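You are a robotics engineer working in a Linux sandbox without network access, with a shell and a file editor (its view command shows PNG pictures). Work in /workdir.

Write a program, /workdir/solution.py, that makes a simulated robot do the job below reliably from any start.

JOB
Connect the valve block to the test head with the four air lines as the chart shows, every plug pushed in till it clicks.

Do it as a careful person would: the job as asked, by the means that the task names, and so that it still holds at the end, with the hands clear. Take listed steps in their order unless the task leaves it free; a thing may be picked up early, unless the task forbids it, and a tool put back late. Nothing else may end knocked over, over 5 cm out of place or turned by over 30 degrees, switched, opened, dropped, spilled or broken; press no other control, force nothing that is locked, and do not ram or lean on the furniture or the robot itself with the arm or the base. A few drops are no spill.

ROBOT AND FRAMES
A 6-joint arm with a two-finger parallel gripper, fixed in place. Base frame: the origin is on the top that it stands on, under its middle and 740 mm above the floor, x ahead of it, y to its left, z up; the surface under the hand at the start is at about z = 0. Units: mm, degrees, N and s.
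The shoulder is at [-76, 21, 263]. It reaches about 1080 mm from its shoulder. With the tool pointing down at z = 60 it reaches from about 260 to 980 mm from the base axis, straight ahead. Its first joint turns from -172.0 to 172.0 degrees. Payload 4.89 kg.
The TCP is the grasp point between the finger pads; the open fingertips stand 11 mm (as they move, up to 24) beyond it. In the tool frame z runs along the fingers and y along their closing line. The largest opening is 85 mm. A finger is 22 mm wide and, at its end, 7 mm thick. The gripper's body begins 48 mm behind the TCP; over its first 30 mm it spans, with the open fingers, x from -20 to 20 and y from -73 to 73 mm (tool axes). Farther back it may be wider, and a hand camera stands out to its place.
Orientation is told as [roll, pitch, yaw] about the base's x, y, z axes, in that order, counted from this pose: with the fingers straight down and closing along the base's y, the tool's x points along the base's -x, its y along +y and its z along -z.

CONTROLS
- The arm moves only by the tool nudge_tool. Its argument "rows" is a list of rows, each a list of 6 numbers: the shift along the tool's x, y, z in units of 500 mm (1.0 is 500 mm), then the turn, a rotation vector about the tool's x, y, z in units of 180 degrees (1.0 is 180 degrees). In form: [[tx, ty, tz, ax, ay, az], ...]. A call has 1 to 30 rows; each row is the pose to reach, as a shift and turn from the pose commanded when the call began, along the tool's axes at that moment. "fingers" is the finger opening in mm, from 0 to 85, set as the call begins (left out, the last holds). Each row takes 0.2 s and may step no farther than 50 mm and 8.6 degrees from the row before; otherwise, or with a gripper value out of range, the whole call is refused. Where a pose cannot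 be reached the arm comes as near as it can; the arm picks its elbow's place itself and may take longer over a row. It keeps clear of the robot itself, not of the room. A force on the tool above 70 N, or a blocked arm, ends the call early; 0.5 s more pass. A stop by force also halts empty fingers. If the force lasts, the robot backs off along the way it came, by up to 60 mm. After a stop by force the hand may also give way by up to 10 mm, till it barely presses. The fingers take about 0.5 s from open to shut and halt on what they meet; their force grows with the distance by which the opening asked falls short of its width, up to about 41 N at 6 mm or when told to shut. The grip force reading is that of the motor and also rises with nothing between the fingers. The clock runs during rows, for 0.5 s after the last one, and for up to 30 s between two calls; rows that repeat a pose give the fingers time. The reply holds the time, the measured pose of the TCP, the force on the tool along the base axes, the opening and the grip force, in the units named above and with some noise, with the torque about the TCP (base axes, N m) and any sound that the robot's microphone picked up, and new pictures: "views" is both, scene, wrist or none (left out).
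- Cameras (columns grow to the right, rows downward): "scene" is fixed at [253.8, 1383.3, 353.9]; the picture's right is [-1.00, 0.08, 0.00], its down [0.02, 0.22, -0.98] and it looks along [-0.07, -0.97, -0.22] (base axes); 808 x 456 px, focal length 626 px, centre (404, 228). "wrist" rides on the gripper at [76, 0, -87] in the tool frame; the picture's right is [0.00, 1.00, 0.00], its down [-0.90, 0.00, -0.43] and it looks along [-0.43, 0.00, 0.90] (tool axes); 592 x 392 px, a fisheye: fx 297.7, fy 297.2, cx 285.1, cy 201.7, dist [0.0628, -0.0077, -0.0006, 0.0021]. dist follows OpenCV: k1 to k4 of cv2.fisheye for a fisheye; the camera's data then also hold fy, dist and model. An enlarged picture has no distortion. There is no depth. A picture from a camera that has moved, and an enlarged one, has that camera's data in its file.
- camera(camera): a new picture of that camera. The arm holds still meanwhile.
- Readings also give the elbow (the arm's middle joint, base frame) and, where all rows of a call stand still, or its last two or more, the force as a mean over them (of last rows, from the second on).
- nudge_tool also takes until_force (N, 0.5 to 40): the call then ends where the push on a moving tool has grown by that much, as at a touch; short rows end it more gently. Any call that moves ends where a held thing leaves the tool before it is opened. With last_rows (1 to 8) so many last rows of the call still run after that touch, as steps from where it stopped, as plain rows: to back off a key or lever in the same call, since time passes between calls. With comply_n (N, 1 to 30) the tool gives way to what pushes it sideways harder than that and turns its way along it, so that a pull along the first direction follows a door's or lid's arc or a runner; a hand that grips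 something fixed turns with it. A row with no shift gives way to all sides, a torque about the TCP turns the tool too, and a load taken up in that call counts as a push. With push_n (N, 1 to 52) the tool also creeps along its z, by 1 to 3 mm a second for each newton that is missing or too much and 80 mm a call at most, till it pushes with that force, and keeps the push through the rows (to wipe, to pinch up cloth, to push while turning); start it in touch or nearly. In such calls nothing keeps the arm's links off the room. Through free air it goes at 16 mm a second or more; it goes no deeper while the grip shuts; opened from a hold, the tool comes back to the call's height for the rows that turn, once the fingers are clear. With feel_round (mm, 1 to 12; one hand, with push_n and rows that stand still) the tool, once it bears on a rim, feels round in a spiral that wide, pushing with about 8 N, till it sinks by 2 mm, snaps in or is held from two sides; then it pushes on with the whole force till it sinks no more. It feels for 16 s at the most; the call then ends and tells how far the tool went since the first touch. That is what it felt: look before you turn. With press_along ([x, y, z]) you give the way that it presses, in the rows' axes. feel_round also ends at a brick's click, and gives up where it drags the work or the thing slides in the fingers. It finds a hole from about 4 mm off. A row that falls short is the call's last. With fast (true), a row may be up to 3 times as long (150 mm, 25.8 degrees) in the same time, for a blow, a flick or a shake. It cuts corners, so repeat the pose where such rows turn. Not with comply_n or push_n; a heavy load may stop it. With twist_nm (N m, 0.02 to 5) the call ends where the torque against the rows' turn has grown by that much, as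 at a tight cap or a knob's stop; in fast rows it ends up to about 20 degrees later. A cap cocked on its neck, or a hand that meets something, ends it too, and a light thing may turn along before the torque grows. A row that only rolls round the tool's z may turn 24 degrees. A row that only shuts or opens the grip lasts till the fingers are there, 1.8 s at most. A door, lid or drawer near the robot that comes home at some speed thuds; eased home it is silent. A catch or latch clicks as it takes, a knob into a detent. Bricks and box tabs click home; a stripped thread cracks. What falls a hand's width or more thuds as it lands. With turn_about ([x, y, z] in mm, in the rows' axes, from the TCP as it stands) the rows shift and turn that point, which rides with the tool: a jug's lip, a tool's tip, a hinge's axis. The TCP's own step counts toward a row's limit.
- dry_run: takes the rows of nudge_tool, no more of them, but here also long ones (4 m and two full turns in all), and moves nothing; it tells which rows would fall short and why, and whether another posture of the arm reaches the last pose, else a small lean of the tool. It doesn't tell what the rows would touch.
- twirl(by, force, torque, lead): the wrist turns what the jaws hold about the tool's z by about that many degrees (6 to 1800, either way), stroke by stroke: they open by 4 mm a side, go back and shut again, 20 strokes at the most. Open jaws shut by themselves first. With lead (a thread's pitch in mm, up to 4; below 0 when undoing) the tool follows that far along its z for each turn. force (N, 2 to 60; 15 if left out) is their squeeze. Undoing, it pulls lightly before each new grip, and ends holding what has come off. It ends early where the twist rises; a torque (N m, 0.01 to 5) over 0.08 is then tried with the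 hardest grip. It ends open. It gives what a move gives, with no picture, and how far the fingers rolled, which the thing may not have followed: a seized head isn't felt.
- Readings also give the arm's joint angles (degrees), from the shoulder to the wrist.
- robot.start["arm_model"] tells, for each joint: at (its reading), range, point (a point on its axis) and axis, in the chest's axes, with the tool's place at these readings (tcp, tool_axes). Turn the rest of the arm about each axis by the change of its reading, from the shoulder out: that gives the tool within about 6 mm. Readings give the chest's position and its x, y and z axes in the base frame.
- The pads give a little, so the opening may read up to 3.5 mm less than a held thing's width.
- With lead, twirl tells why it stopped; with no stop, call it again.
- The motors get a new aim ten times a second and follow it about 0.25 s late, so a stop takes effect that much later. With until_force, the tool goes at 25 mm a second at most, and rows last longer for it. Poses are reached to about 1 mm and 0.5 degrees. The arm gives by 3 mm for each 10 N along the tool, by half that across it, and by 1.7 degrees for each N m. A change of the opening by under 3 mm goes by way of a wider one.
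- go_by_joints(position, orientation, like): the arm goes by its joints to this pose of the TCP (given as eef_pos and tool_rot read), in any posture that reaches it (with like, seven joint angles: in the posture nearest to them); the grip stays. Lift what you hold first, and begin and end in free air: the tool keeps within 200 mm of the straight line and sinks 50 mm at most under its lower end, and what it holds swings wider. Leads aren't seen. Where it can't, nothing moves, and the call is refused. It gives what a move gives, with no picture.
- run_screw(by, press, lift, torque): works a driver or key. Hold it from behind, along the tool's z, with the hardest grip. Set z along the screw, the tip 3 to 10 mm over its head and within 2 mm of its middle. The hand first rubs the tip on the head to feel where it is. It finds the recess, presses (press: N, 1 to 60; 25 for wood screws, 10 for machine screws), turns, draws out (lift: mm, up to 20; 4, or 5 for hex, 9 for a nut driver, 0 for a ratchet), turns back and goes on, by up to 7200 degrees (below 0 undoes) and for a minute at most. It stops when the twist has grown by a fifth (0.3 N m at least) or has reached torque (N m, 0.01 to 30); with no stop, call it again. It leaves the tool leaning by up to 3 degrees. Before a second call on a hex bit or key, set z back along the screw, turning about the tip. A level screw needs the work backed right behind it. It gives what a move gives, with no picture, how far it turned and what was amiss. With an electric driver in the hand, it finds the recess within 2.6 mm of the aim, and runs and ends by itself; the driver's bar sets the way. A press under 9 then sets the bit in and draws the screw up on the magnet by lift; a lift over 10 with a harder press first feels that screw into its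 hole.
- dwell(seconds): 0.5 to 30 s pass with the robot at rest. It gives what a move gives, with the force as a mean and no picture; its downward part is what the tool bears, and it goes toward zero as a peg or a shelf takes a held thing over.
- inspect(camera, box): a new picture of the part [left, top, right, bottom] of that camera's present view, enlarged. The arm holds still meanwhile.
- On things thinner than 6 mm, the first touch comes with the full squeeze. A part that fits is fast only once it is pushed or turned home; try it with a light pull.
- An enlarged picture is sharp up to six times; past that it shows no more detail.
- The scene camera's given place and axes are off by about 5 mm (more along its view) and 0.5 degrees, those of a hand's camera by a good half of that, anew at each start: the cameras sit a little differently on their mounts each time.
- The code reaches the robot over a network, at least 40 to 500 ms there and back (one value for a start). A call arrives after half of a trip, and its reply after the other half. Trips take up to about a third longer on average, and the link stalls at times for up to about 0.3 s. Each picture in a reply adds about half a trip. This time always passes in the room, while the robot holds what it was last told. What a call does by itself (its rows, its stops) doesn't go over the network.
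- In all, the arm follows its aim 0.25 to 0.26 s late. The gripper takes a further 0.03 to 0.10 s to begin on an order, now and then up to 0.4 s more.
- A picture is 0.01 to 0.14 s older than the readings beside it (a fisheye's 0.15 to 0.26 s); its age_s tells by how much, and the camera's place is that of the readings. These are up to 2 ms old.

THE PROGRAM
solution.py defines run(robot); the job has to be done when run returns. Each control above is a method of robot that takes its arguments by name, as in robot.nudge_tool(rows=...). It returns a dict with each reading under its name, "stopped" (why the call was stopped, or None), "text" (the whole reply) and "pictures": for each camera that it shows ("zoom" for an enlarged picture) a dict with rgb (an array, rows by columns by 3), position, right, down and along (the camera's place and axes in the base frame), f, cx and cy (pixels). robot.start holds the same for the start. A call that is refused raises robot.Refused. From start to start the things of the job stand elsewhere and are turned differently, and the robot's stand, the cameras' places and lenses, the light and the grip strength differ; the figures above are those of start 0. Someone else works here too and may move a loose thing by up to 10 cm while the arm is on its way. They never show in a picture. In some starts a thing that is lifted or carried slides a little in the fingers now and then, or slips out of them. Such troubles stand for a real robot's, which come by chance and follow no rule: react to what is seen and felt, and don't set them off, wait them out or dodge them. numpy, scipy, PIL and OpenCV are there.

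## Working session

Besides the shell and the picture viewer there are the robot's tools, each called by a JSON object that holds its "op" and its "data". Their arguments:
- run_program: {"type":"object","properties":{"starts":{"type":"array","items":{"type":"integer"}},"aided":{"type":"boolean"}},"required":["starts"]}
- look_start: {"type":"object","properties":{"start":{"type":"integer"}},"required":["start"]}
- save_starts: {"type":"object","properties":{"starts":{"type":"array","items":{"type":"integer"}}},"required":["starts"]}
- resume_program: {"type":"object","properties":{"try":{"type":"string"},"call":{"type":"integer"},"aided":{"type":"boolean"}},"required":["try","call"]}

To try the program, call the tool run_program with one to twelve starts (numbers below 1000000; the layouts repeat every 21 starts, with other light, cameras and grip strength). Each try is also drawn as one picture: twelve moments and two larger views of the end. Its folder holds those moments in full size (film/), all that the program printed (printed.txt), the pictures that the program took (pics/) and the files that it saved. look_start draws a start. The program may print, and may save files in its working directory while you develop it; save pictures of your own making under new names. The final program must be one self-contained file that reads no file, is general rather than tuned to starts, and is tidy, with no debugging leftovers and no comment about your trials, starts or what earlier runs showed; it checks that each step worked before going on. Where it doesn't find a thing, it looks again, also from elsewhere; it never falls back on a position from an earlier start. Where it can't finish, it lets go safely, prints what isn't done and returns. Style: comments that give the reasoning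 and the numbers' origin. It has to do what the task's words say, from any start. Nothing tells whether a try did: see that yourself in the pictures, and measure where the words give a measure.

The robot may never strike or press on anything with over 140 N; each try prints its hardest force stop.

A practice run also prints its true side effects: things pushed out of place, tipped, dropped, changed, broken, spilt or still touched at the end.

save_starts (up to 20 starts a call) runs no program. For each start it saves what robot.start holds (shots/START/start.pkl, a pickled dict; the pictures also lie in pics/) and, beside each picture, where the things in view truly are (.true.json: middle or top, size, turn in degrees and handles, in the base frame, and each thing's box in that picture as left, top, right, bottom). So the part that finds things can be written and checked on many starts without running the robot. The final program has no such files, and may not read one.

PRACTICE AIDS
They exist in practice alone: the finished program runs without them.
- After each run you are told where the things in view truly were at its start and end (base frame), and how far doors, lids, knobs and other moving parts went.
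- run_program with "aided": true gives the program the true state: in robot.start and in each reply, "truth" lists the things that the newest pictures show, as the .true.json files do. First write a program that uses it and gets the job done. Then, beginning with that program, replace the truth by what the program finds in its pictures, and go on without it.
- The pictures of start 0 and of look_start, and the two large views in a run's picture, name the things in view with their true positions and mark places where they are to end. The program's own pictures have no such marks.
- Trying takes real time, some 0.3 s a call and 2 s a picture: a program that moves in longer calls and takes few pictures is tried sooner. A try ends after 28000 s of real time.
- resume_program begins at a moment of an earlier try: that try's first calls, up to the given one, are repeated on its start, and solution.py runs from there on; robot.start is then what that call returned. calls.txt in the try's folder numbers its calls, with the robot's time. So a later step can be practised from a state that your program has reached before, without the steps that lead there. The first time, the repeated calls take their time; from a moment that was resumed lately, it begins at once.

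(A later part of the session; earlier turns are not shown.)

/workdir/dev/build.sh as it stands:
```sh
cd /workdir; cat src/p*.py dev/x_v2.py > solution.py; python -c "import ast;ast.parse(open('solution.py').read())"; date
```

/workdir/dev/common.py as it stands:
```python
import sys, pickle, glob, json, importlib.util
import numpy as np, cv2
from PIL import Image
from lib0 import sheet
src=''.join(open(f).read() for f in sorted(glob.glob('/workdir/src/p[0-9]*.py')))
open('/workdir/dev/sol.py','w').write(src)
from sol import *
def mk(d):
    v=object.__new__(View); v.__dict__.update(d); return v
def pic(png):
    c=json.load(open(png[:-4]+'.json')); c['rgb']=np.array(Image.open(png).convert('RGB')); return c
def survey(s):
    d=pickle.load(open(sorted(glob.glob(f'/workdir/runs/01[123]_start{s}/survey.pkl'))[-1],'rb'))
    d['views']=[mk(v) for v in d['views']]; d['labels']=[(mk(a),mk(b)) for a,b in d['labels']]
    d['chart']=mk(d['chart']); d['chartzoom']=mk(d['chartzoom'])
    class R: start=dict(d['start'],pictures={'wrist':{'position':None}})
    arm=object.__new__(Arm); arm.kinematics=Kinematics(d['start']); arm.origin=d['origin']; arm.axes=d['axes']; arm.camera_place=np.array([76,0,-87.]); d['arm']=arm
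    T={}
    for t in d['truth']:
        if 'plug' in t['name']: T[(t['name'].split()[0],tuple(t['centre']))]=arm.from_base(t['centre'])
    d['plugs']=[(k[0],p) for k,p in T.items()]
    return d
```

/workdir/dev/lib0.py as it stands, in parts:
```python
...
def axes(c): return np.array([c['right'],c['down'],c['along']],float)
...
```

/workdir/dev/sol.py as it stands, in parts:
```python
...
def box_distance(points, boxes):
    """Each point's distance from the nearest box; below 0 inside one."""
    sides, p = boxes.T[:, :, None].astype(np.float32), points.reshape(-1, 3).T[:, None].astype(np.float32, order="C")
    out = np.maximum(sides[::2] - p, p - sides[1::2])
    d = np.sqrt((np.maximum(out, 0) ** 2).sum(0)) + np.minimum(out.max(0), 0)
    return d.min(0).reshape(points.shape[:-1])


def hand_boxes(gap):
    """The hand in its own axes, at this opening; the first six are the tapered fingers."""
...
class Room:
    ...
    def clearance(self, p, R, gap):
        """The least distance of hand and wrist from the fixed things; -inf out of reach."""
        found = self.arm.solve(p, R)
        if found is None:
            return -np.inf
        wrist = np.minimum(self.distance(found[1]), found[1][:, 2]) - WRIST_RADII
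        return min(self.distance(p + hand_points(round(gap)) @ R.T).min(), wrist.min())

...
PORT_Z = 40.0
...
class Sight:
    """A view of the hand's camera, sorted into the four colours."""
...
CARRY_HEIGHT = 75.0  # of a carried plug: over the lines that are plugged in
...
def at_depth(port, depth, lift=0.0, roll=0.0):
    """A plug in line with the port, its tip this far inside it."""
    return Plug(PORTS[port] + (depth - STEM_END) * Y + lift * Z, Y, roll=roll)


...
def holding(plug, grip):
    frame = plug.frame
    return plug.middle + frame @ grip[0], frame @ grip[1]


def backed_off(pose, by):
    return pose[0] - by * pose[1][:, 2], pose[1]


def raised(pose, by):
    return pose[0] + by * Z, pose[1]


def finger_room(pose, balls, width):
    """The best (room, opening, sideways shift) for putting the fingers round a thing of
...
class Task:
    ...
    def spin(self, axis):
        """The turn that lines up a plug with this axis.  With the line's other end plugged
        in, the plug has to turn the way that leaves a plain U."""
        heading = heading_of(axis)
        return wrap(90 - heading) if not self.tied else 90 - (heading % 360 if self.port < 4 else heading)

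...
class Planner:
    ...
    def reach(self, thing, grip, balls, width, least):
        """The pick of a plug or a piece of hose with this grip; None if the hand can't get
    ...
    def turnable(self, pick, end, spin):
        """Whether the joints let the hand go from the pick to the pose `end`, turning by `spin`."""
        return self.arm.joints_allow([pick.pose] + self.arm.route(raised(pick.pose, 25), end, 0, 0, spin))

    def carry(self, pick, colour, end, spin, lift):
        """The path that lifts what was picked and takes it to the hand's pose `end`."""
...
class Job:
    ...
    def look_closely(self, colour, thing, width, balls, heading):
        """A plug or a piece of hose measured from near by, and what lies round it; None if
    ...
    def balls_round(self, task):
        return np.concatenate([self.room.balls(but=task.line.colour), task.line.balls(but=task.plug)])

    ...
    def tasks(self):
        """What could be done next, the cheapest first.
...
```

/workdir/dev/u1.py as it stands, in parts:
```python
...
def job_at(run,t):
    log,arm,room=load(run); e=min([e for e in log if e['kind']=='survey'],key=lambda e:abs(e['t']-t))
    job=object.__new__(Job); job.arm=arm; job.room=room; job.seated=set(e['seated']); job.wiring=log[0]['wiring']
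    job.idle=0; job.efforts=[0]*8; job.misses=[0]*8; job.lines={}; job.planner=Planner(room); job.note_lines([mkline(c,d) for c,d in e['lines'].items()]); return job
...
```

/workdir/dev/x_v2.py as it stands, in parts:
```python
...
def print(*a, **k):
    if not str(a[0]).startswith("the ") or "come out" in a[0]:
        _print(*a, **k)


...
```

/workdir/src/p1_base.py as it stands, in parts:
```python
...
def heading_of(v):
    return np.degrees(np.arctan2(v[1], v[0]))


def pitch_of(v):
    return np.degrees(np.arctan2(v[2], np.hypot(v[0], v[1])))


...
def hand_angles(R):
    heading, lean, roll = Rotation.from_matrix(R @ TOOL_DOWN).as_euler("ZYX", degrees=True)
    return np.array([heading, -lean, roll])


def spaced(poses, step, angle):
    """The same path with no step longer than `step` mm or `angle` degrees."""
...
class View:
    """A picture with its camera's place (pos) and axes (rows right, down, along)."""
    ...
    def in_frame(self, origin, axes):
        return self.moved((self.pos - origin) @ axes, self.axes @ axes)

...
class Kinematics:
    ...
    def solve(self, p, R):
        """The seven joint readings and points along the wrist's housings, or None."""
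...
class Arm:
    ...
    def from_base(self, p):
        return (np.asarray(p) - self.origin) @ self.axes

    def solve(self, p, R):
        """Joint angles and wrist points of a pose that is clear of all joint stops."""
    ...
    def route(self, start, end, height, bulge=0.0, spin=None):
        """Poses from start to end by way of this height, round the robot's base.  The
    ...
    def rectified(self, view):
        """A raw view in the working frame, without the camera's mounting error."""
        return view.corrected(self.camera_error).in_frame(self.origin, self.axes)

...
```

```bash
cd /workdir; sh dev/build.sh; cd /workdir; python dev/show.py 028_start29 028_start38; cat runs/028_start29/printed.txt | cut -c1-220; cat runs/028_start38/printed.txt | cut -c1-220
```

```text
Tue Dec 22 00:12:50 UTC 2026
bench [724.6 185.3   0. ] -179.94 [ 2.12 -0.34  3.6   0.23 -0.11 -0.12] {'r': (3, 5), 'g': (2, 7), 'y': (1, 4), 'b': (0, 6)}
     by (321 -140 7) w 14.0 shift (-34 -29) 0 lift 37 score 38 True
  t29 tow red 5 (321 -140 7) seen -> True
     lean -18 room 12.0 slip [-0.0, 0.0] [-0.0 13.0 -0.4 F12 snap]
  t76 connect red 5 (286 -171 7) -1 -> True
     lean 18 room 12.0 slip [0.0, 0.0] [-0.3 10.9 0.4 F-4] [-0.2 12.1 0.4 F9 snap]
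  t119 connect red 3 (-173 -173 7) 171 -> True
     lean 18 room 11.0 slip [-0.0, 0.0] [-0.3 12.9 -0.4 F2 snap]
  t163 connect blue 0 (-63 -104 7) 179 -> True
     lean -30 room 1.7 slip [-0.0, 0.0] [-0.2 13.4 -0.1 F11 snap]
  t200 connect blue 6 (464 -55 7) 18 -> True
     lean -18 room 12.0 slip [0.0, -0.0] [-0.3 10.4 -0.4 F-5] [-0.4 12.5 -0.2 F10 snap]
  t244 connect yellow 4 (380 -304 -26) -70 -> True
  t290 tow yellow 1 (-8 -5 3) seen -> None
     lean 18 room 0.0 slip [2.1, 0.5] [-0.2 11.4 0.4 F-3] [-0.1 11.6 0.4 F8] [-0.1 11.8 0.4 F5] [-0.1 11.9 0.4 F0] [0.3 9.4 -0.7 F0] [-0.2 9.4 -0.7 F0] [0.1 11.5 -0.2 F15 snap]
  t290 connect green 2 (-171 -72 7) -177 -> True
     by (423 -36 4) w 7.0 shift (14 -79) 0 lift 38 score 34 True
  t357 tow green 7 (457 -6 7) seen -> True
     lean -30 room 12.0 slip [0.0, 0.0] [-0.2 13.1 -0.1 F0 snap]
  t389 connect green 7 (486 -99 7) 29 -> True
  t450 tow yellow 1 (-5 -8 7) seen -> None
  t478 tow yellow 1 (-6 -7 7) seen -> None
  t488 tow yellow 1 (-7 -6 3) seen -> None
  t497 tow yellow 1 (-6 -7 7) seen -> None
  t523 tow yellow 1 (-8 -5 2) seen -> None
stopped: no plug is left that can be gripped
not done: the yellow line isn't in valve port 2
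bench [675.2 235.8   0. ] -179.99 [ 2.01  1.78 -1.71 -0.3   0.15  0.16] {'r': (3, 5), 'g': (2, 7), 'y': (1, 4), 'b': (0, 6)}
     lean -18 room 12.0 slip [0.0, 0.0] [-0.1 2.8 -0.9 F0] [0.4 11.0 -0.8 F2] [0.4 11.0 -0.8 F18] [0.4 11.1 -0.7 F18] [0.4 10.8 -0.8 F1] [-0.5 11.5 1.0 F-0] [-0.7 11.6 0.9 F0] [-0.6 13.8 1.0 F9]
  t58 connect red 5 (373 -167 7) -17 -> False
     lean -18 room 12.0 slip [-0.0, 0.0] [1.1 9.0 -2.0 F-1] [0.4 14.0 -0.3 F12 snap]
  t155 connect red 5 (362 -170 8) -1 -> True
     by (112 -99 33) w 7.0 shift (61 51) 0 lift 35 score -53 True
  t237 tow red 3 (182 -345 33) unseen -> True
  t296 tow red 3 (314 -7 7) seen -> None
     lean 18 room 12.0 slip [0.0, 0.0] [0.1 12.9 -0.1 F9 snap]
  t296 connect blue 0 (-118 -102 7) -176 -> True
  t355 tow red 3 (309 -7 7) seen -> None
     lean -30 room 11.7 slip [0.0, 0.0] [0.2 14.2 0.0 F0 snap]
  t355 connect blue 6 (467 -100 7) 6 -> True
     by (113 -55 6) w 7.0 shift (22 -123) 60 lift 35 score 24 True
     at (67 -103 98)     grip -> None 0 []
     by (140 -103 4) w 7.0 shift (250 0) 30 lift 35 score -18 False
  t426 tow red 3 (-21 132 8) unseen -> True
  t504 tow red 3 (359 -18 7) seen -> None
     lean 18 room 12.0 slip [0.0, 0.0] [0.1 12.9 0.3 F12 snap]
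  t504 connect green 2 (-114 -35 7) 178 -> True
  t560 tow red 3 (378 -26 8) seen -> None
     t 582 heard thud, thud stop None F (0 -0 0) at (349 -60 60) gap 14.3
     lean -30 room 12.0 slip [0.0, 0.0] [0.1 11.2 0.0 F-3] [0.2 12.1 0.0 F9] [0.2 12.3 0.1 F7] [0.2 12.3 0.1 F0] [0.2 9.3 1.4 F-1] [0.4 9.3 1.3 F0] [-0.1 11.5 0.7 F19 snap]
  t560 connect green 7 (482 -56 7) 32 -> True
  t638 tow yellow 1 (353 -47 39) unseen -> None
  t638 tow red 3 (382 -25 8) seen -> None
  t638 tow yellow 4 (787 148 4) unseen -> None
  t692 tow yellow 1 (342 -35 4) unseen -> None
  t692 tow red 3 (382 -25 8) seen -> None
  t692 tow yellow 4 (783 172 3) unseen -> None
  t743 tow yellow 1 (327 -274 42) unseen -> None
  t743 tow yellow 4 (393 -20 4) unseen -> None
  t743 tow red 3 (382 -25 8) seen -> None
     by (272 -51 40) w 7.0 shift (-8 -44) 30 lift 35 score 12 False
     t 802 heard None stop stopped in row 2: the force on the tool changed by as much a F (-1 -1 -7) at (273 -58 76) gap 4.7
  t775 tow red 3 (382 -25 9) seen -> True
  t835 tow yellow 1 (353 -47 39) unseen -> None
  t835 tow red 3 (382 -25 8) seen -> None
  t835 tow yellow 4 (790 119 4) unseen -> None
  t871 tow red 3 (382 -25 8) seen -> None
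  t896 tow yellow 1 (-13 -292 10) unseen -> None
  t896 tow red 3 (382 -24 7) seen -> None
  t896 tow yellow 4 (381 -19 4) unseen -> None
  t916 tow yellow 1 (73 -290 45) unseen -> None
     by (271 -48 41) w 7.0 shift (-23 -39) 30 lift 35 score 71 False
     t 935 heard None stop stopped in row 2: the force on the tool changed by as much a F (-1 -1 -6) at (271 -54 70) gap 4.8
  t916 tow red 3 (382 -25 8) seen -> True
  t959 tow yellow 1 (-12 -287 4) unseen -> None
  t959 tow yellow 4 (393 -18 4) unseen -> None
  t959 tow red 3 (382 -25 8) seen -> None
  t1004 tow yellow 1 (337 -33 4) unseen -> None
  t1004 tow red 3 (382 -25 8) seen -> None
  t1004 tow yellow 4 (795 107 4) unseen -> None
  t1029 tow yellow 1 (-10 -281 4) unseen -> None
  t1029 tow yellow 4 (396 -18 4) unseen -> None
  t1029 tow red 3 (382 -25 8) seen -> None
  t1054 tow yellow 1 (352 -47 39) unseen -> None
  t1054 tow red 3 (382 -25 9) seen -> None
  t1054 tow yellow 4 (788 116 4) unseen -> None
stopped: too many steps have failed
not done: the red line isn't in valve port 4
not done: the yellow line isn't in valve port 2
not done: the yellow line isn't in the head's first port
```

View /workdir/dev/a.png

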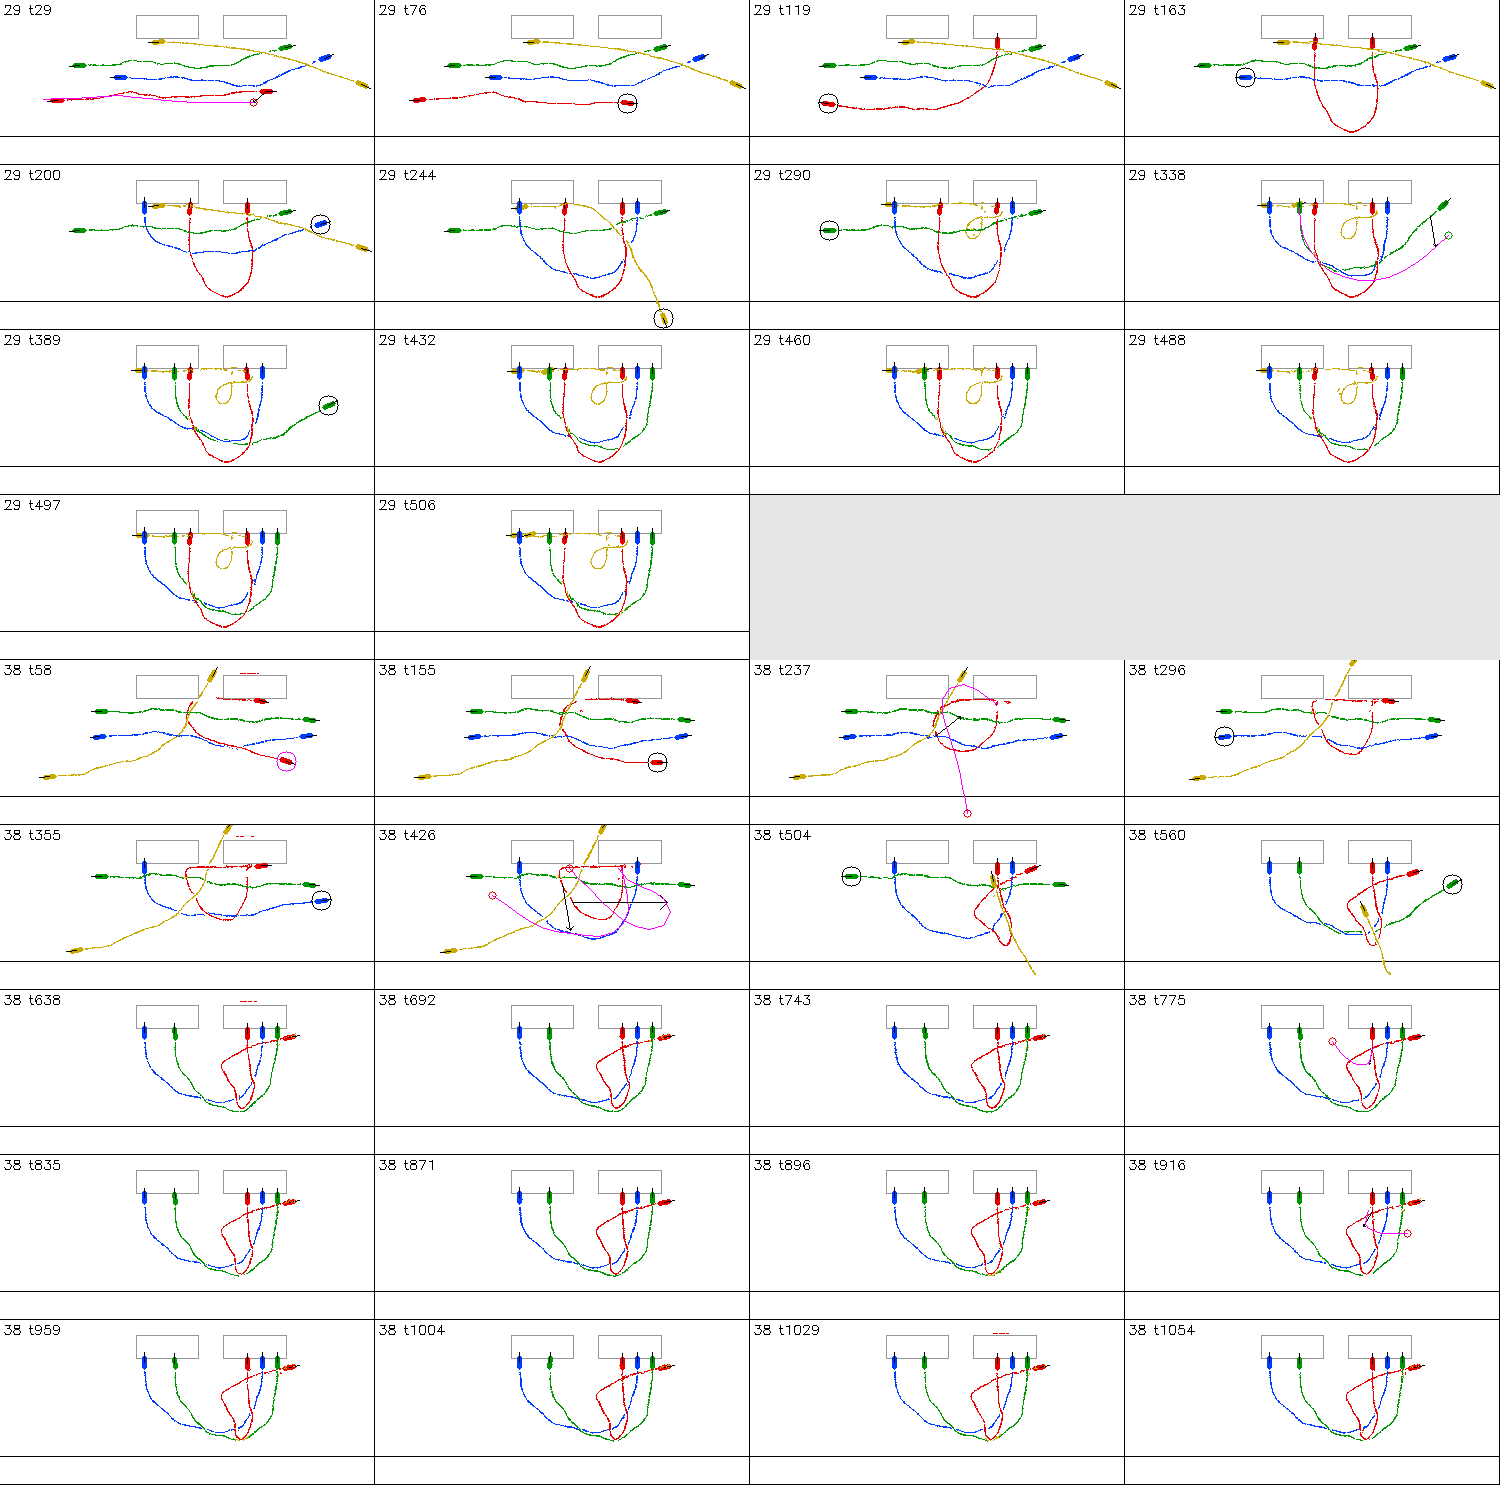

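```bash
cd /workdir; cat dev/q1.py; cat dev/t1.py; time python dev/q1.py
```

```text
from m2 import *
import sol
L=pickle.load(open('dev/lines.pkl','rb'))
def top(p): return (int((p[0]+440)*.44),int((130-p[1])*.44))
def base(room,lines):
    im=np.full((200,500,3),255,np.uint8); arm=room.arm
    for b in BLOCKS[[0,1]]: cv2.rectangle(im,top((b[0],b[2],0)),top((b[1],b[3],0)),(150,150,150))
    cv2.line(im,top((-430,-258)),top((700,-258)),(0,0,0)); cv2.line(im,top((-430,-258)),top((-430,130)),(0,0,0))
    j=arm.from_base(arm.kinematics.shoulder); cv2.circle(im,top(j),3,(0,0,0),-1); cv2.circle(im,top(j),int(260*.44),(220,220,220))
    for c,l in lines.items():
        for p in l.points: cv2.circle(im,top(p),0,RGB[c],-1)
        for p in l.plugs: cv2.line(im,top(p.middle-13*p.axis),top(p.middle+13*p.axis),RGB[c],4); cv2.line(im,top(p.middle),top(p.middle+26*p.axis),(0,0,0),1)
    im[-1]=0; im[:,-1]=0
    return im
def draw_tow(im,tow,c):
    cv2.arrowedLine(im,top(tow.thing.middle),top(tow.thing.middle+tow.shift),(0,0,0),1)
    cv2.polylines(im,[np.array([top(a) for a in tow.after])],False,(255,0,255),1); cv2.circle(im,top(tow.after[0]),4,RGB[c],1)
def mkjob(s):
    d=survey(s); arm=d['arm']; room=Room(arm); room.chart=(C[s][0],C[s][1],CHART_BOX); room.margin=15
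    job=object.__new__(Job); job.arm=arm; job.room=room; job.seated=set(); job.wiring={'red': (3, 5), 'green': (2, 7), 'yellow': (1, 4), 'blue': (0, 6)}
    job.idle=0; job.efforts=[0]*8; job.misses=[0]*8; job.lines={}
    job.planner=Planner(room); job.note_lines(L[s].values()); return job
if __name__=='__main__':
  ims=[]
  for s in (map(int,sys.argv[1:]) if len(sys.argv)>1 else range(21)):
    t=time.time(); job=mkjob(s); t0=time.time()-t; t=time.time(); T=job.tasks(); t1=time.time()-t; t=time.time(); out=[]; im=base(job.room,job.lines)
    first=True
    for task in T[:4]:
        pk=job.rough_pick(task); c=task.line.colour
        out.append(f"{c[0]}{task.port}:"+('-' if pk is None else f"{hand_angles(pk.grip[1])[1]:.0f}/{pk.room:.1f}"))
        if pk is None and first:
            first=False
            r=next(job.planner.tows(task,0,np.zeros),None)
            if r:
                tow,pick=r; out.append(f'[{tow.shift.round()[:2]} {tow.spin} s{tow.score:.0f} {tow.sure}]'); draw_tow(im,tow,c)
            else: out.append('[NO TOW]')
    cv2.putText(im,str(s),(5,20),0,.7,(0,0,0)); ims.append(im)
    print(s,' '.join(out),'| t',round(t0,1),round(t1,1),round(time.time()-t,1), '|', ' '.join(','.join(f"{hand_angles(g[1])[1]:.0f}"+(f"r{r}" if r else '') for g,r in G) for G in job.planner.grips[3:]))
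  sheet(ims,'dev/a.png',3)
# offline play-through with the rod model
from q1 import *
def relay(job,task,shape,seat):
    c=task.line.colour; l=object.__new__(Line); l.colour=c
    pts=np.column_stack([np.interp(np.linspace(0,14,150),np.arange(15),shape[:,k]) for k in range(3)]); pts[:,2]=3.5
    if seat: job.seated.add(task.port)
    l.plugs=[Plug(shape[0].copy(),unit(shape[0]-shape[1])),Plug(shape[-1].copy(),unit(shape[-1]-shape[-2]))]
    s=np.linspace(0,545,150)
    for k,on in ((0,seat),(1,task.tied)):
        if on:
            port=task.port if k==0 else [p for p in job.wiring[c] if p!=task.port][0]
            l.plugs[k]=at_depth(port,HOME); pts[:,2]=np.maximum(pts[:,2],np.interp(s if k==0 else 545-s,(0,40,160),(40,38,3.5)))
    l.points=pts; job.note_lines([l])
ims=[]
for s in (map(int,sys.argv[1:]) if len(sys.argv)>1 else range(21)):
    job=mkjob(s); out=[]
    for it in range(16):
        T=job.tasks()
        if not T: break
        cost=dict((id(t),c) for c,t in job.dev_costs)
        for task in T:
            job.efforts[task.port]+=1
            if job.rough_pick(task) is not None:
                sh=task.outcome(); out.append(f"{task.line.colour[0]}{task.port}"+(f"({job.harm(task):.0f})" if job.harm(task)>25 else '')); relay(job,task,sh[-1],True); break
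            r=next(job.planner.tows(task,0,np.zeros),None)
            if r: out.append(f"T{task.line.colour[0]}{task.port}[{r[0].score:.0f}{'' if r[0].sure else '?'}]"); relay(job,task,r[0].after,False); break
            out.append(f"x{task.port}")
    print(s,' '.join(out),'' if len(job.seated)==8 else 'FAIL',flush=True)
0 y4:-18/12.0 y1:18/12.0 r5:-18/12.0 g2:18/12.0 | t 0.4 0.9 0.2 | 18,-18,30,-30 18r-12,30,-18r-12,-30 26,-18r-24,-30,38 26,-30,38,-42 26,-30,38,-42
1 y4:-18/3.6 y1:18/12.0 b6:-42/4.5 b0:- [[-45.   0.] 30 s30 True] | t 0.3 0.8 1.6 | 18,-18,30,-30 18r-12,30,-18r-12,-30 26,-18r-24,-30,38 26,-30,38,-42 30,-30,42,-42
2 r5:-18/1.7 r3:18/12.0 b6:-30/12.0 b0:- [[-34. -29.] 0 s37 True] | t 0.3 0.7 1.8 | 18,-18,30,-30 18r-12,30,-18r-12,-30 26,-18r-24,-30,38 26,-30,38,-42 26,-30,38,-42
3 y1:18/5.1 y4:- [[-192.  161.] 0 s4 True] b6:26/12.0 r5:26/12.0 | t 0.2 0.5 1.0 | 18,-18,30,-30 18r-12,30,-18r-12,-30 26,-18r-24,-30,38 26,-30,38,-42 26r-12,38r-12,-34r-12
4 r5:-18/2.1 b0:18/12.0 b6:-30/5.5 y1:18/2.6 | t 0.3 0.8 0.2 | 18,-18,30,-30 18r-12,30,-18r-12,-30 26,-18r-24,-30,38 26,-30,38,-42 26,-30,38,-42
5 r5:-18/4.7 r3:18/4.6 y1:18/12.0 b6:-30/12.0 | t 0.3 0.8 0.1 | 18,-18,30,-30 18r-12,30,-18r-12,-30 26,-18r-24,-30,38 26,-30,38,-42 26,-30,38,-42
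6 y4:-18/12.0 y1:18/12.0 b0:- [[-169.  -62.] 0 s25 True] b6:-30/12.0 | t 0.3 0.6 1.4 | 18,-18,30,-30 18r-12,30,-18r-12,-30 26,-18r-24,-30,38 26,-30,38,-42 26,-30,38,-42
7 y1:18/12.0 y4:-18/12.0 r5:-18/4.5 b6:-30/7.6 | t 0.3 0.7 0.2 | 18,-18,30,-30 18r-12,30,-18r-12,-30 26,-18r-24,-30,38 26,-30,38,-42 26,-30,38,-42
8 r5:- [[-34. -29.] 0 s38 True] b0:18/10.5 b6:-30/3.3 r3:18/12.0 | t 0.4 0.7 1.5 | 18,-18,30,-30 18r-12,30,-18r-12,-30 26,-18r-24,-30,38 26,-30,38,-42 26,-30,38,-42
9 y4:-18/12.0 y1:18/12.0 b6:- [[-235.  -86.] -60 s-34 True] b0:18/12.0 | t 0.3 0.9 1.0 | 18,-18,30,-30 18r-12,30,-18r-12,-30 26,-18r-24,-30,38 26,-30,38,-42 26,-30,38,-42
10 y1:18/12.0 r5:- [[-14.  79.] 0 s36 True] r3:18/6.3 b6:-30/4.0 | t 0.3 0.7 1.7 | 18,-18,30,-30 18r-12,30,-18r-12,-30 26,-18r-24,-30,38 26,-30,38,-42 26,-30,38,-42
11 y1:18/3.1 y4:-18/12.0 r5:-18/5.7 b6:-30/9.8 | t 0.3 0.6 0.1 | 18,-18,30,-30 18r-12,30,-18r-12,-30 26,-18r-24,-30,38 26,-30,38,-42 26,-30,38,-42
12 b6:-30/0.4 b0:18/12.0 r5:-18/12.0 r3:- [[-75. -27.] 0 s29 True] | t 0.3 0.9 1.7 | 18,-18,30,-30 18r-12,30,-18r-12,-30 26,-18r-24,-30,38 26,-30,38,-42 26,-30,38,-42
13 r5:- [[40. 69.] 0 s34 True] r3:18/12.0 y1:- b6:-30/3.6 | t 0.4 0.6 1.3 | 18,-18,30,-30 18r-12,30,-18r-12,-30 26,-18r-24,-30,38 26,-30,38,-42 26,-30,38,-42
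14 y1:18/12.0 y4:-18/12.0 r5:-18/10.8 r3:18/12.0 | t 0.3 0.7 0.2 | 18,-18,30,-30 18r-12,30,-18r-12,-30 26,-18r-24,-30,38 26,-30,38,-42 26,-30,38,-42
15 y4:-18/8.4 y1:18/11.2 r5:-18/9.7 g7:- [[-75. -27.] 0 s32 True] | t 0.3 0.5 1.6 | 18,-18,30,-30 18r-12,30,-18r-12,-30 26,-18r-24,-30,38 26,-30,38,-42 26,-30,38,-42
16 b6:-30/12.0 r3:18/12.0 r5:- [[0. 0.] -30 s33 True] b0:18/12.0 | t 0.4 0.8 1.7 | 18,-18,30,-30 18r-12,30,-18r-12,-30 26,-18r-24,-30,38 26,-30,38,-42 26,-30,38,-42
17 b6:-30/12.0 r5:-18/12.0 b0:18/12.0 y4:- [[250.   0.] -60 s9 True] | t 0.4 0.8 1.6 | 18,-18,30,-30 18r-12,30,-18r-12,-30 26,-18r-24,-30,38 26,-30,38,-42 26,-30,38,-42
18 r5:-18/12.0 r3:- [[-169.   62.] 30 s10 True] y4:- y1:18/12.0 | t 0.3 0.8 1.4 | 18,-18,30,-30 18r-12,30,-18r-12,-30 26,-18r-24,-30,38 26,-30,38,-42 26,-30,38,-42
19 r3:18/12.0 r5:-18/10.7 b6:- [[ 96. -80.] 0 s32 True] b0:18/12.0 | t 0.3 0.6 1.5 | 18,-18,30,-30 18r-12,30,-18r-12,-30 26,-18r-24,-30,38 26,-30,38,-42 26,-30,38,-42
20 y1:18/12.0 y4:-18/12.0 g7:- [[  63. -108.] 0 s32 True] g2:18/12.0 | t 0.4 0.5 1.4 | 18,-18,30,-30 18r-12,30,-18r-12,-30 26,-18r-24,-30,38 26,-30,38,-42 26,-30,38,-42
real	0m46.881s
user	0m46.319s
sys	0m0.476s
```

View /workdir/dev/a.png

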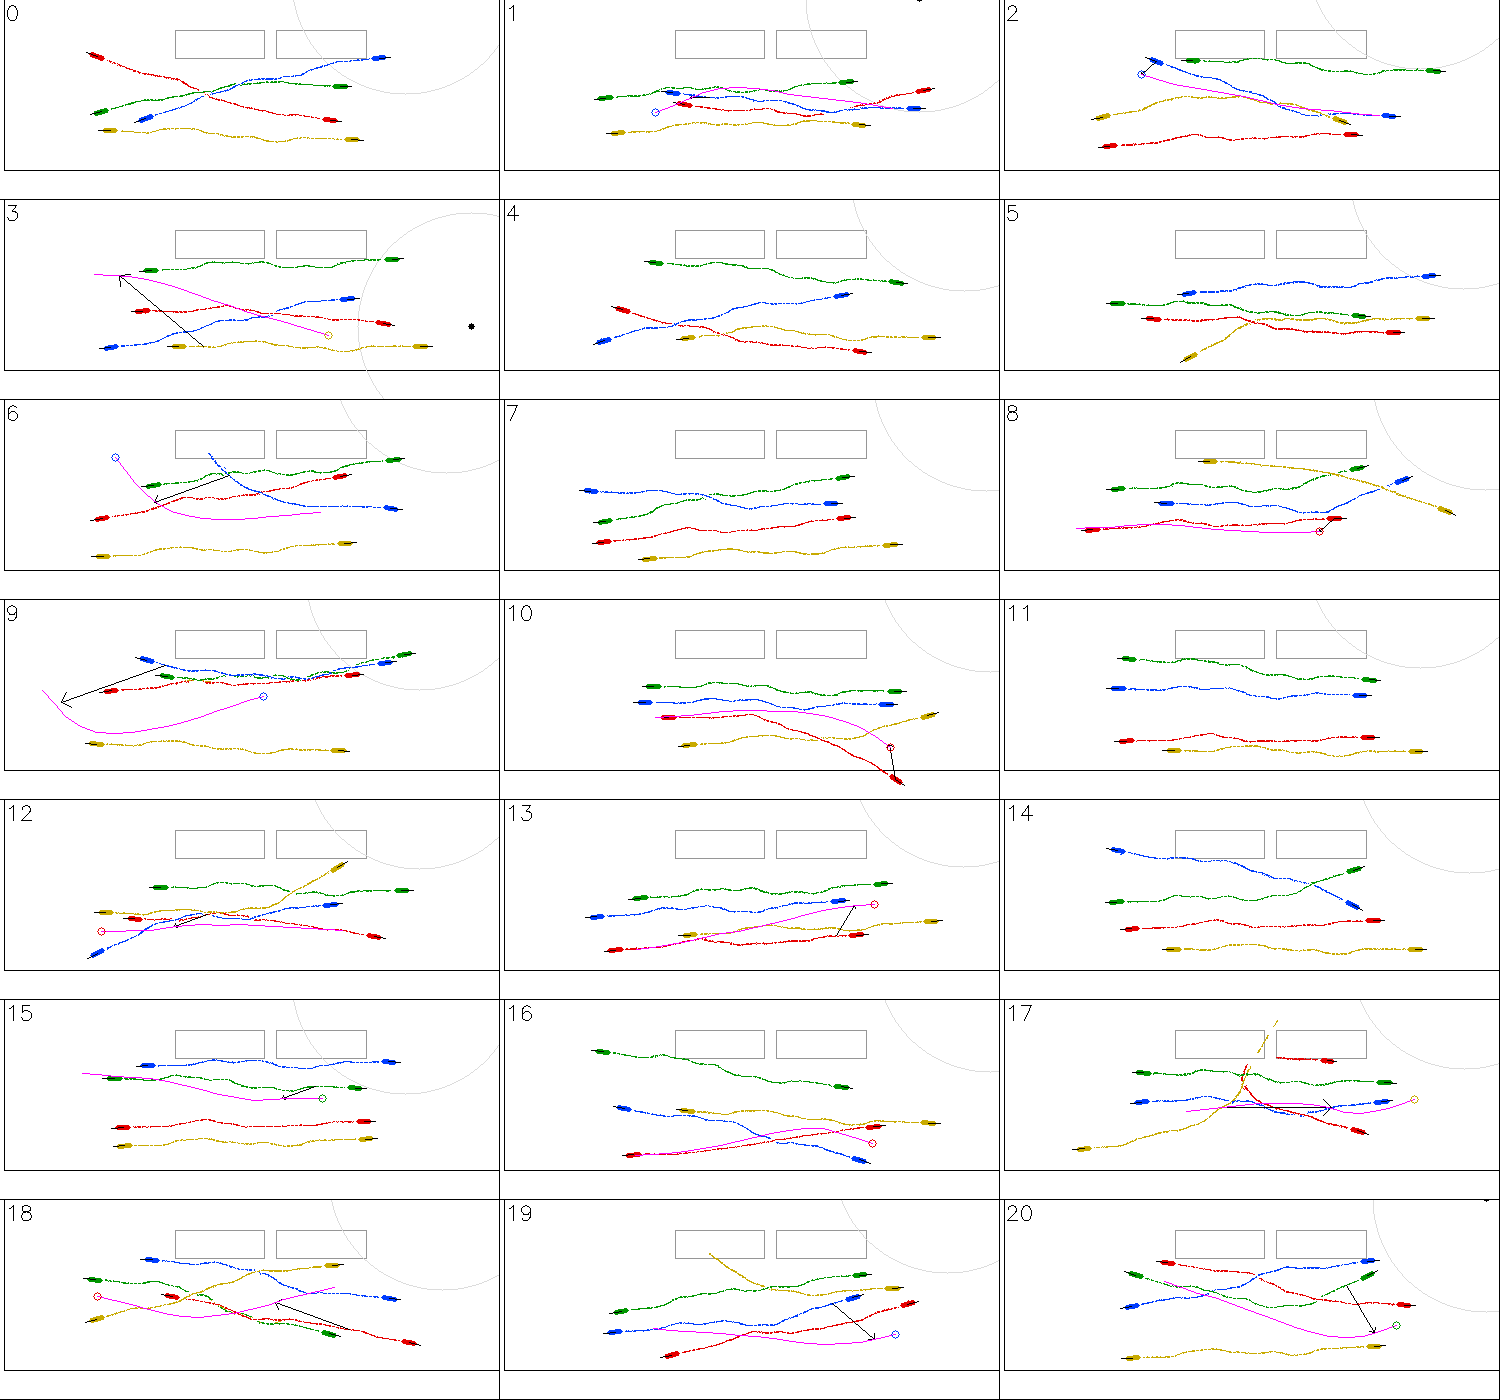

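```bash
cd /workdir; for s in 22 23 24 27; do echo == $s; grep -v "lean\|^bench" runs/028_start$s/printed.txt | cut -c1-150; done
```

```text
== 22
  t34 connect yellow 4 (377 -153 7) -7 -> True
  t77 connect yellow 1 (-210 -162 8) 170 -> True
     at (554 -202 107)     grip -> None 0 []
  t121 connect blue 6 (500 -116 7) -2 -> None
     by (356 -119 8) w 7.0 shift (-34 -29) -30 lift 35 score 29 True
  t128 tow blue 6 (500 -116 7) seen -> True
  t164 connect blue 6 (454 -207 7) -29 -> True
     by (-67 -97 4) w 7.0 shift (23 -39) 0 lift 35 score 35 True
  t207 tow blue 0 (-140 -98 7) seen -> True
  t268 connect blue 0 (-119 -132 7) 173 -> True
  t314 connect red 3 (-21 -111 7) 173 -> True
     at (539 -161 85)     grip -> None 0 []
  t354 connect red 5 (493 -98 7) 33 -> None
     by (382 -171 4) w 7.0 shift (-42 15) -60 lift 35 score 24 True
  t365 tow red 5 (493 -98 7) seen -> True
  t402 connect red 5 (479 -156 7) 29 -> True
     by (218 -72 4) w 7.0 shift (-8 -44) -30 lift 40 score 30 True
  t444 tow green 7 (348 -56 7) seen -> True
     by (340 -107 7) w 14.0 shift (-8 -44) 0 lift 37 score 38 True
  t477 tow green 7 (340 -107 7) seen -> True
     at (314 -93 97)     grip -> None 0 []
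  t517 connect green 7 (335 -151 7) -6 -> None
     by (335 -151 7) w 14.0 shift (0 0) 0 lift 36 score 43 True
  t524 tow green 7 (335 -151 7) seen -> True
     at (315 -93 95)     grip -> None 0 []
  t562 connect green 7 (336 -150 7) -8 -> None
     by (336 -150 7) w 14.0 shift (0 0) 0 lift 35 score 48 True
  t570 tow green 7 (336 -150 7) seen -> True
     at (321 -91 95)     grip -> None 0 []
  t603 connect green 7 (338 -150 7) -9 -> None
     by (338 -150 7) w 14.0 shift (0 0) 0 lift 35 score 57 True
  t610 tow green 7 (338 -150 7) seen -> True
  t644 connect green 2 (-208 -106 8) -180 -> True
  t690 connect green 7 (464 -128 9) 16 -> True
all four lines are connected as the chart shows
== 23
  t29 connect red 5 (358 -176 7) -2 -> True
  t72 connect red 3 (-169 -201 7) 175 -> True
  t112 connect yellow 1 (-208 -136 7) -167 -> True
     by (372 -100 4) w 7.0 shift (14 -79) 0 lift 40 score 32 True
  t150 tow yellow 4 (451 -138 7) seen -> True
  t193 connect yellow 4 (474 -204 7) -18 -> True
  t238 connect blue 6 (465 -244 7) -2 -> True
  t278 connect blue 0 (-24 -66 7) 123 -> True
     by (546 -31 7) w 14.0 shift (-40 -69) 0 lift 37 score 36 True
  t322 tow green 7 (546 -31 7) seen -> True
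     by (330 -80 4) w 7.0 shift (-125 0) 30 lift 39 score 16 True
  t371 tow green 2 (-26 -7 8) seen -> True
  t416 connect green 7 (407 -44 7) 55 -> True
     by (137 -79 4) w 7.0 shift (-61 -51) 30 lift 35 score 22 True
     at (163 -87 102)     grip -> None 0 []
     by (166 -99 7) w 7.0 shift (-75 -27) 30 lift 35 score 20 True
  t458 tow green 2 (43 -26 8) seen -> True
     by (162 -155 10) w 7.0 shift (0 0) 30 lift 35 score 31 True
     at (117 -109 99)     grip -> None 0 []
     by (132 -154 10) w 7.0 shift (-45 0) 30 lift 35 score 28 True
     at (105 -212 99)     grip -> None 0 []
     by (195 -144 9) w 7.0 shift (-34 29) 30 lift 35 score 25 True
     at (148 -101 97)     grip -> None 0 []
  t510 tow green 2 (121 -36 7) seen -> None
     by (170 -152 11) w 7.0 shift (-34 29) 30 lift 35 score 34 True
     at (124 -107 101)     grip -> None 0 []
     by (134 -155 10) w 7.0 shift (-45 0) 60 lift 35 score 22 True
  t543 tow green 2 (121 -35 7) seen -> True
     by (163 -160 7) w 7.0 shift (-42 15) 0 lift 35 score 48 True
     at (110 -124 96)     grip -> None 0 []
     by (193 -139 7) w 7.0 shift (-42 -15) 0 lift 35 score 45 True
     at (212 -200 96)     grip -> None 0 []
     by (133 -177 7) w 7.0 shift (8 44) 30 lift 35 score 38 True
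     at (88 -132 96)     grip -> None 0 []
  t589 tow green 2 (9 -131 9) seen -> None
     by (167 -158 4) w 7.0 shift (-34 29) 0 lift 35 score 52 True
     at (115 -121 93)     grip -> None 0 []
     by (137 -176 4) w 7.0 shift (-62 108) 0 lift 35 score 52 True
     at (134 -242 93)     grip -> None 0 []
     by (197 -136 4) w 7.0 shift (0 0) 30 lift 35 score 50 True
  t618 tow green 2 (8 -130 8) seen -> True
     by (166 -162 4) w 7.0 shift (-42 15) 0 lift 35 score 60 True
  t658 tow green 2 (23 -104 9) seen -> True
     by (135 -136 13) w 7.0 shift (0 0) 30 lift 35 score 63 True
     at (93 -89 102)     grip -> None 0 []
     by (170 -126 10) w 7.0 shift (-34 29) 30 lift 35 score 53 True
     at (162 -189 98)     grip -> None 0 []
     by (109 -139 14) w 7.0 shift (8 -44) 30 lift 35 score 49 True
  t689 tow green 2 (12 -58 7) seen -> True
  t738 connect green 2 (3 -170 8) 167 -> True
all four lines are connected as the chart shows
== 24
  t39 connect yellow 1 (-34 -203 7) -180 -> True
     at (402 -229 199)     grip -> None 0 []
  t78 connect yellow 4 (485 -208 7) 3 -> None
     by (335 -218 4) w 7.0 shift (-34 29) 0 lift 35 score -10 True
  t86 tow yellow 4 (485 -208 7) seen -> True
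     by (405 -182 4) w 7.0 shift (-96 80) 30 lift 35 score -11 True
  t113 tow yellow 4 (450 -168 8) seen -> True
  t157 connect yellow 4 (338 -65 8) 62 -> True
  t198 connect red 5 (431 -151 7) -8 -> True
  t238 connect red 3 (-171 -110 7) 165 -> True
     at (358 -57 176)     grip -> None 0 []
  t278 connect blue 6 (348 -95 7) 10 -> None
     by (348 -95 7) w 14.0 shift (-34 -29) 0 lift 35 score 27 True
  t287 tow blue 6 (348 -95 7) seen -> True
  t317 connect blue 6 (314 -127 7) 6 -> True
  t362 connect blue 0 (-135 -198 7) 178 -> True
     by (-37 -27 4) w 7.0 shift (-90 -156) -30 lift 35 score -37 False
  t409 tow green 7 (451 -6 7) seen -> True
     by (204 -110 4) w 7.0 shift (-34 -29) -60 lift 35 score 15 True
  t444 tow green 7 (326 -27 7) seen -> True
     at (298 -106 96)     grip -> None 0 []
  t476 connect green 7 (315 -169 7) -11 -> None
     by (315 -169 7) w 14.0 shift (0 0) 0 lift 35 score 31 True
  t483 tow green 7 (315 -169 7) seen -> True
     at (299 -105 95)     grip -> None 0 []
  t532 connect green 7 (316 -166 7) -11 -> None
     by (209 -144 4) w 7.0 shift (0 0) -30 lift 36 score 32 True
  t538 tow green 7 (316 -166 7) seen -> True
     at (308 -130 96)     grip -> None 0 []
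  t563 connect green 7 (308 -191 7) -28 -> None
     by (308 -191 7) w 14.0 shift (-117 43) 0 lift 35 score 41 True
     at (311 -187 73)     grip -> False 1 [(0, np.float64(12.0), 26.0)]
  t570 tow green 7 (308 -191 7) seen -> False
     at (307 -128 96)     grip -> None 0 []
  t601 connect green 7 (308 -191 7) -29 -> None
     by (308 -191 7) w 14.0 shift (-117 43) -30 lift 35 score 52 True
  t608 tow green 7 (308 -191 7) seen -> True
  t659 connect green 2 (-238 -214 8) -130 -> True
     by (226 -163 4) w 7.0 shift (-301 109) -60 lift 40 score 28 True
     t 731 heard None stop stopped in row 23: the force on the tool changed by as much  F (7 -1 -1) at (-46 -68 126) gap 5.1
  t700 tow green 7 (464 -36 7) seen -> True
  t756 connect green 7 (398 -65 7) 18 -> True
all four lines are connected as the chart shows
== 27
  t82 connect yellow 4 (344 -196 7) 2 -> True
  t138 connect yellow 1 (-205 -225 7) 179 -> True
  t204 connect blue 0 (4 86 94) 114 -> True
  t245 connect blue 6 (423 -117 7) 20 -> True
     by (210 -71 4) w 7.0 shift (40 -69) 0 lift 35 score 31 True
  t305 tow red 5 (332 -45 7) seen -> True
     by (266 -76 6) w 7.0 shift (40 -69) 0 lift 38 score 34 True
     at (325 -56 114)     grip -> None 0 []
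     by (216 -153 4) w 7.0 shift (0 0) -30 lift 41 score 31 True
  t362 tow red 5 (278 -26 9) seen -> True
  t425 connect red 5 (347 -85 7) 34 -> True
  t486 connect red 3 (-156 -111 7) 171 -> True
     by (-10 -53 4) w 7.0 shift (169 -62) -60 lift 36 score -44 True
  t530 tow green 7 (453 -7 7) seen -> True
     by (41 -242 4) w 7.0 shift (-169 62) -60 lift 38 score 23 True
  t574 tow green 2 (9 -276 -0) seen -> True
     by (195 -51 4) w 7.0 shift (23 -39) -30 lift 42 score 30 True
  t624 tow green 7 (319 -11 7) seen -> True
     at (334 -105 96)     grip -> None 0 []
  t662 connect green 7 (350 -79 7) -1 -> None
     by (350 -79 7) w 14.0 shift (42 -15) 0 lift 35 score 43 True
  t671 tow green 7 (350 -79 7) seen -> True
  t722 connect green 2 (-124 -136 7) 148 -> True
  t775 connect green 7 (498 -56 7) 25 -> True
all four lines are connected as the chart shows
```

```bash
cd /workdir; cat > dev/u2.py <<'E'
from u1 import *
np.set_printoptions(precision=0,suppress=True,linewidth=170)
for run,t,port in (('028_start22',121,6),('028_start22',354,5),('028_start22',517,7),('028_start24',78,4),('028_start24',278,6),('028_start24',476,7),('028_start24',563,7),('028_start27',662,7)):
    job=job_at(run,t); arm,room,pl=job.arm,job.room,job.planner
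    T=[k for k in job.tasks() if k.port==port][0]; plug=T.plug
    print(run,t,plug.middle,round(heading_of(plug.axis)),'shoulder',arm.from_base(arm.kinematics.shoulder))
    for grip,roll in pl.grips[port]:
        pk=pl.reach(plug,grip,job.balls_round(T),14,-1.5)
        over=holding(at_depth(port,-30,CARRY_HEIGHT-PORT_Z,roll),grip); spin=T.spin(plug.axis)
        s=f"   lean {hand_angles(grip[1])[1]:.0f} roll {roll} "
        if pk is None: print(s,'no reach', arm.solve(*holding(plug,grip)) is not None); continue
        if not pl.turnable(pk,over,spin): print(s,'not turnable'); continue
        path=pl.carry(pk,T.line.colour,over,spin,68)
        print(s,'room',round(pk.room,1),'q',arm.solve(*pk.pose)[0],'clear',round(room.clearance(*pk.pose,14)),'path',path is not None)
        if path is None:
            for up in (raised(pk.pose,68),raised(pk.pose,25),backed_off(pk.pose,35)):
                r=[room.clearance(*p,14) for p in spaced([pk.pose,up],12,8)]
                rt=arm.route(up,over,0,0,spin)
                print('        up',np.array(r),'route',np.array([room.clearance(*p,14) for p in rt]))
E
python dev/u2.py
```

```text
028_start22 121 [ 500. -116.    7.] -2 shoulder [516. 134. 263.]
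   lean 26 roll 0  no reach False
   lean -30 roll 0  no reach True
   lean 38 roll 0  not turnable
   lean -42 roll 0  room 5.2 q [ 27.  22.   0. 152. 135.  72.  22.] clear 16 path True
028_start22 354 [493. -98.   7.] 33 shoulder [516. 134. 263.]
   lean 26 roll 0  no reach True
   lean -18 roll -24  no reach True
   lean -30 roll 0  room 12.0 q [ 43.  18.   0. 149. 137.  85.   8.] clear 24 path True
   lean 38 roll 0  no reach False
028_start22 517 [ 335. -151.    7.] -6 shoulder [516. 134. 263.]
   lean 30 roll 0  not turnable
   lean -30 roll 0  room 1.5 q [ 21.  26.   0. 133. 127.  75.  22.] clear 40 path True
   lean 42 roll 0  no reach True
   lean -42 roll 0  no reach True
028_start24 78 [ 485. -208.    7.] 3 shoulder [ 633. -158.  263.]
   lean 18 roll -12  no reach False
   lean 30 roll 0  room 12.0 q [-60.  18.   0. 154. 138. 100. 165.] clear 4 path True
   lean -18 roll -12  no reach False
   lean -30 roll 0  room 12.0 q [-60.  18.   0. 154. 138. 100. -15.] clear 4 path True
028_start24 278 [348. -95.   7.] 10 shoulder [ 633. -158.  263.]
   lean 26 roll 0  room 12.0 q [-71.  23.   0. 139. 141. 105. 147.] clear 33 path True
   lean -30 roll 0  room 12.0 q [-69.  24.   0. 136. 135. 106. -31.] clear 33 path True
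   lean 38 roll 0  room 11.6 q [-67.  28.   0. 131. 125. 109. 154.] clear 27 path True
   lean -42 roll 0  room 7.0 q [-66.  30.   0. 128. 120. 110. -24.] clear 21 path True
028_start24 476 [ 315. -169.    7.] -11 shoulder [ 633. -158.  263.]
   lean 26 roll -12  no reach False
   lean 38 roll -12  no reach False
   lean -34 roll -12  room 3.4 q [-64.  28.   0. 128. 122.  94.  -7.] clear 41 path True
028_start24 563 [ 308. -191.    7.] -28 shoulder [ 633. -158.  263.]
   lean 26 roll -12  no reach False
   lean 38 roll -12  no reach False
   lean -34 roll -12  room 5.6 q [-67.  27.   0. 129. 122.  86.   5.] clear 35 path True
028_start27 662 [350. -79.   7.] -1 shoulder [575. 225. 263.]
   lean 26 roll 0  not turnable
   lean -30 roll 0  room -0.5 q [-66.  28.   0. 128. 128.  78.  22.] clear 12 path True
   lean 38 roll 0  no reach True
   lean -42 roll 0  no reach True
```

```bash
cd /workdir; ls runs/028_start22/pics | head -12; cat runs/028_start22/pics/010_wrist.json; grep -n "" runs/028_start22/calls.txt | sed -n 100,125p | cut -c1-100
```

```text
000_scene.json
000_scene.png
000_wrist.json
000_wrist.png
001_zoom.json
001_zoom.png
003_wrist.json
003_wrist.png
004_zoom.json
004_zoom.png
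006_wrist.json
006_wrist.png
100:100 133.0 s nudge_tool
101:101 133.4 s dry_run
102:102 135.6 s nudge_tool
103:103 136.4 s dry_run
104:104 136.5 s dry_run
105:105 138.3 s nudge_tool
106:106 139.0 s nudge_tool
107:107 140.4 s nudge_tool
108:108 141.8 s nudge_tool
109:109 146.4 s nudge_tool
110:110 147.8 s nudge_tool
111:111 148.6 s nudge_tool
112:112 148.9 s dry_run
113:113 149.1 s dry_run
114:114 149.3 s dry_run
115:115 149.4 s dry_run
116:116 149.6 s dry_run
117:117 149.8 s dry_run
118:118 155.2 s nudge_tool
119:119 158.3 s nudge_tool
120:120 158.8 s dry_run
121:121 161.1 s nudge_tool
122:122 161.6 s dry_run
123:123 164.1 s nudge_tool
124:124 166.4 s dry_run
125:125 170.0 s nudge_toolcat: runs/028_start22/pics/010_wrist.json: No such file or directory
```

```bash
cd /workdir; cat > dev/u3.py <<'E'
from u1 import *
import os,re
np.set_printoptions(precision=0,suppress=True,linewidth=170)
MA=np.array([[0,1,0],[-0.9026,0,-0.4305],[-0.4305,0,0.9026]])
def times(run): return {int(l.split()[0]):float(l.split()[1]) for l in open(f'runs/{run}/calls.txt')}
def sights_between(run,room,t0,t1):
    T=times(run); out=[]
    for n,t in T.items():
        f=f'runs/{run}/pics/{n:03d}_wrist.png'
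        if t0<t<=t1 and os.path.exists(f):
            raw=View(pic(f)); v0=raw.in_frame(room.arm.origin,room.arm.axes); R=v0.axes.T@MA; p=v0.pos-R@[76,0,-87.]
            out.append(Sight(room.arm.rectified(raw),room,(p,R),85))
    return out
RGB=dict(red=(230,0,0),yellow=(200,170,0),green=(0,150,0),blue=(0,60,255))
if __name__=='__main__':
  ims=[]
  for run,t,t1,port in (('028_start22',121,128,6),('028_start22',354,365,5),('028_start22',517,524,7),('028_start24',78,86,4),('028_start24',278,287,6),('028_start24',476,483,7),('028_start24',563,570,7),('028_start27',662,671,7)):
    job=job_at(run,t); arm,room,pl=job.arm,job.room,job.planner
    T=[k for k in job.tasks() if k.port==port][0]
    S=sights_between(run,room,t+.6,t1+.6); job.sights_of=lambda *a:S[-2:]
    r=job.look_closely(T.line.colour,T.plug,14,job.balls_round(T),0)
    print(run,t,len(S),T.plug.middle,r[0].middle,round(heading_of(r[0].axis)),round(pitch_of(r[0].axis)))
    for grip,roll in pl.grips[port]:
        pose=holding(r[0],grip)
        if arm.solve(*pose) is None: continue
        local=(r[1][:,:3]-pose[0])@pose[1]; b=hand_boxes(22); b[:6:2,2]=-11; d=box_distance(local,b)-r[1][:,3]
        pk=pl.reach(r[0],grip,r[1],14,-9)
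        print('    ',round(hand_angles(grip[1])[1]),round(finger_room(pose,r[1],14)[0],1),pk is not None, [r[1][k].round().tolist() for k in np.argsort(d)[:3]], np.argsort(d)[0]>=len(job.balls_round(T)))
E
python dev/u3.py
```

```text
Traceback (most recent call last):
  File "/workdir/dev/u3.py", line 22, in <module>
    print(run,t,len(S),T.plug.middle,r[0].middle,round(heading_of(r[0].axis)),round(pitch_of(r[0].axis)))
                                     ~^^^
TypeError: 'NoneType' object is not subscriptable
```

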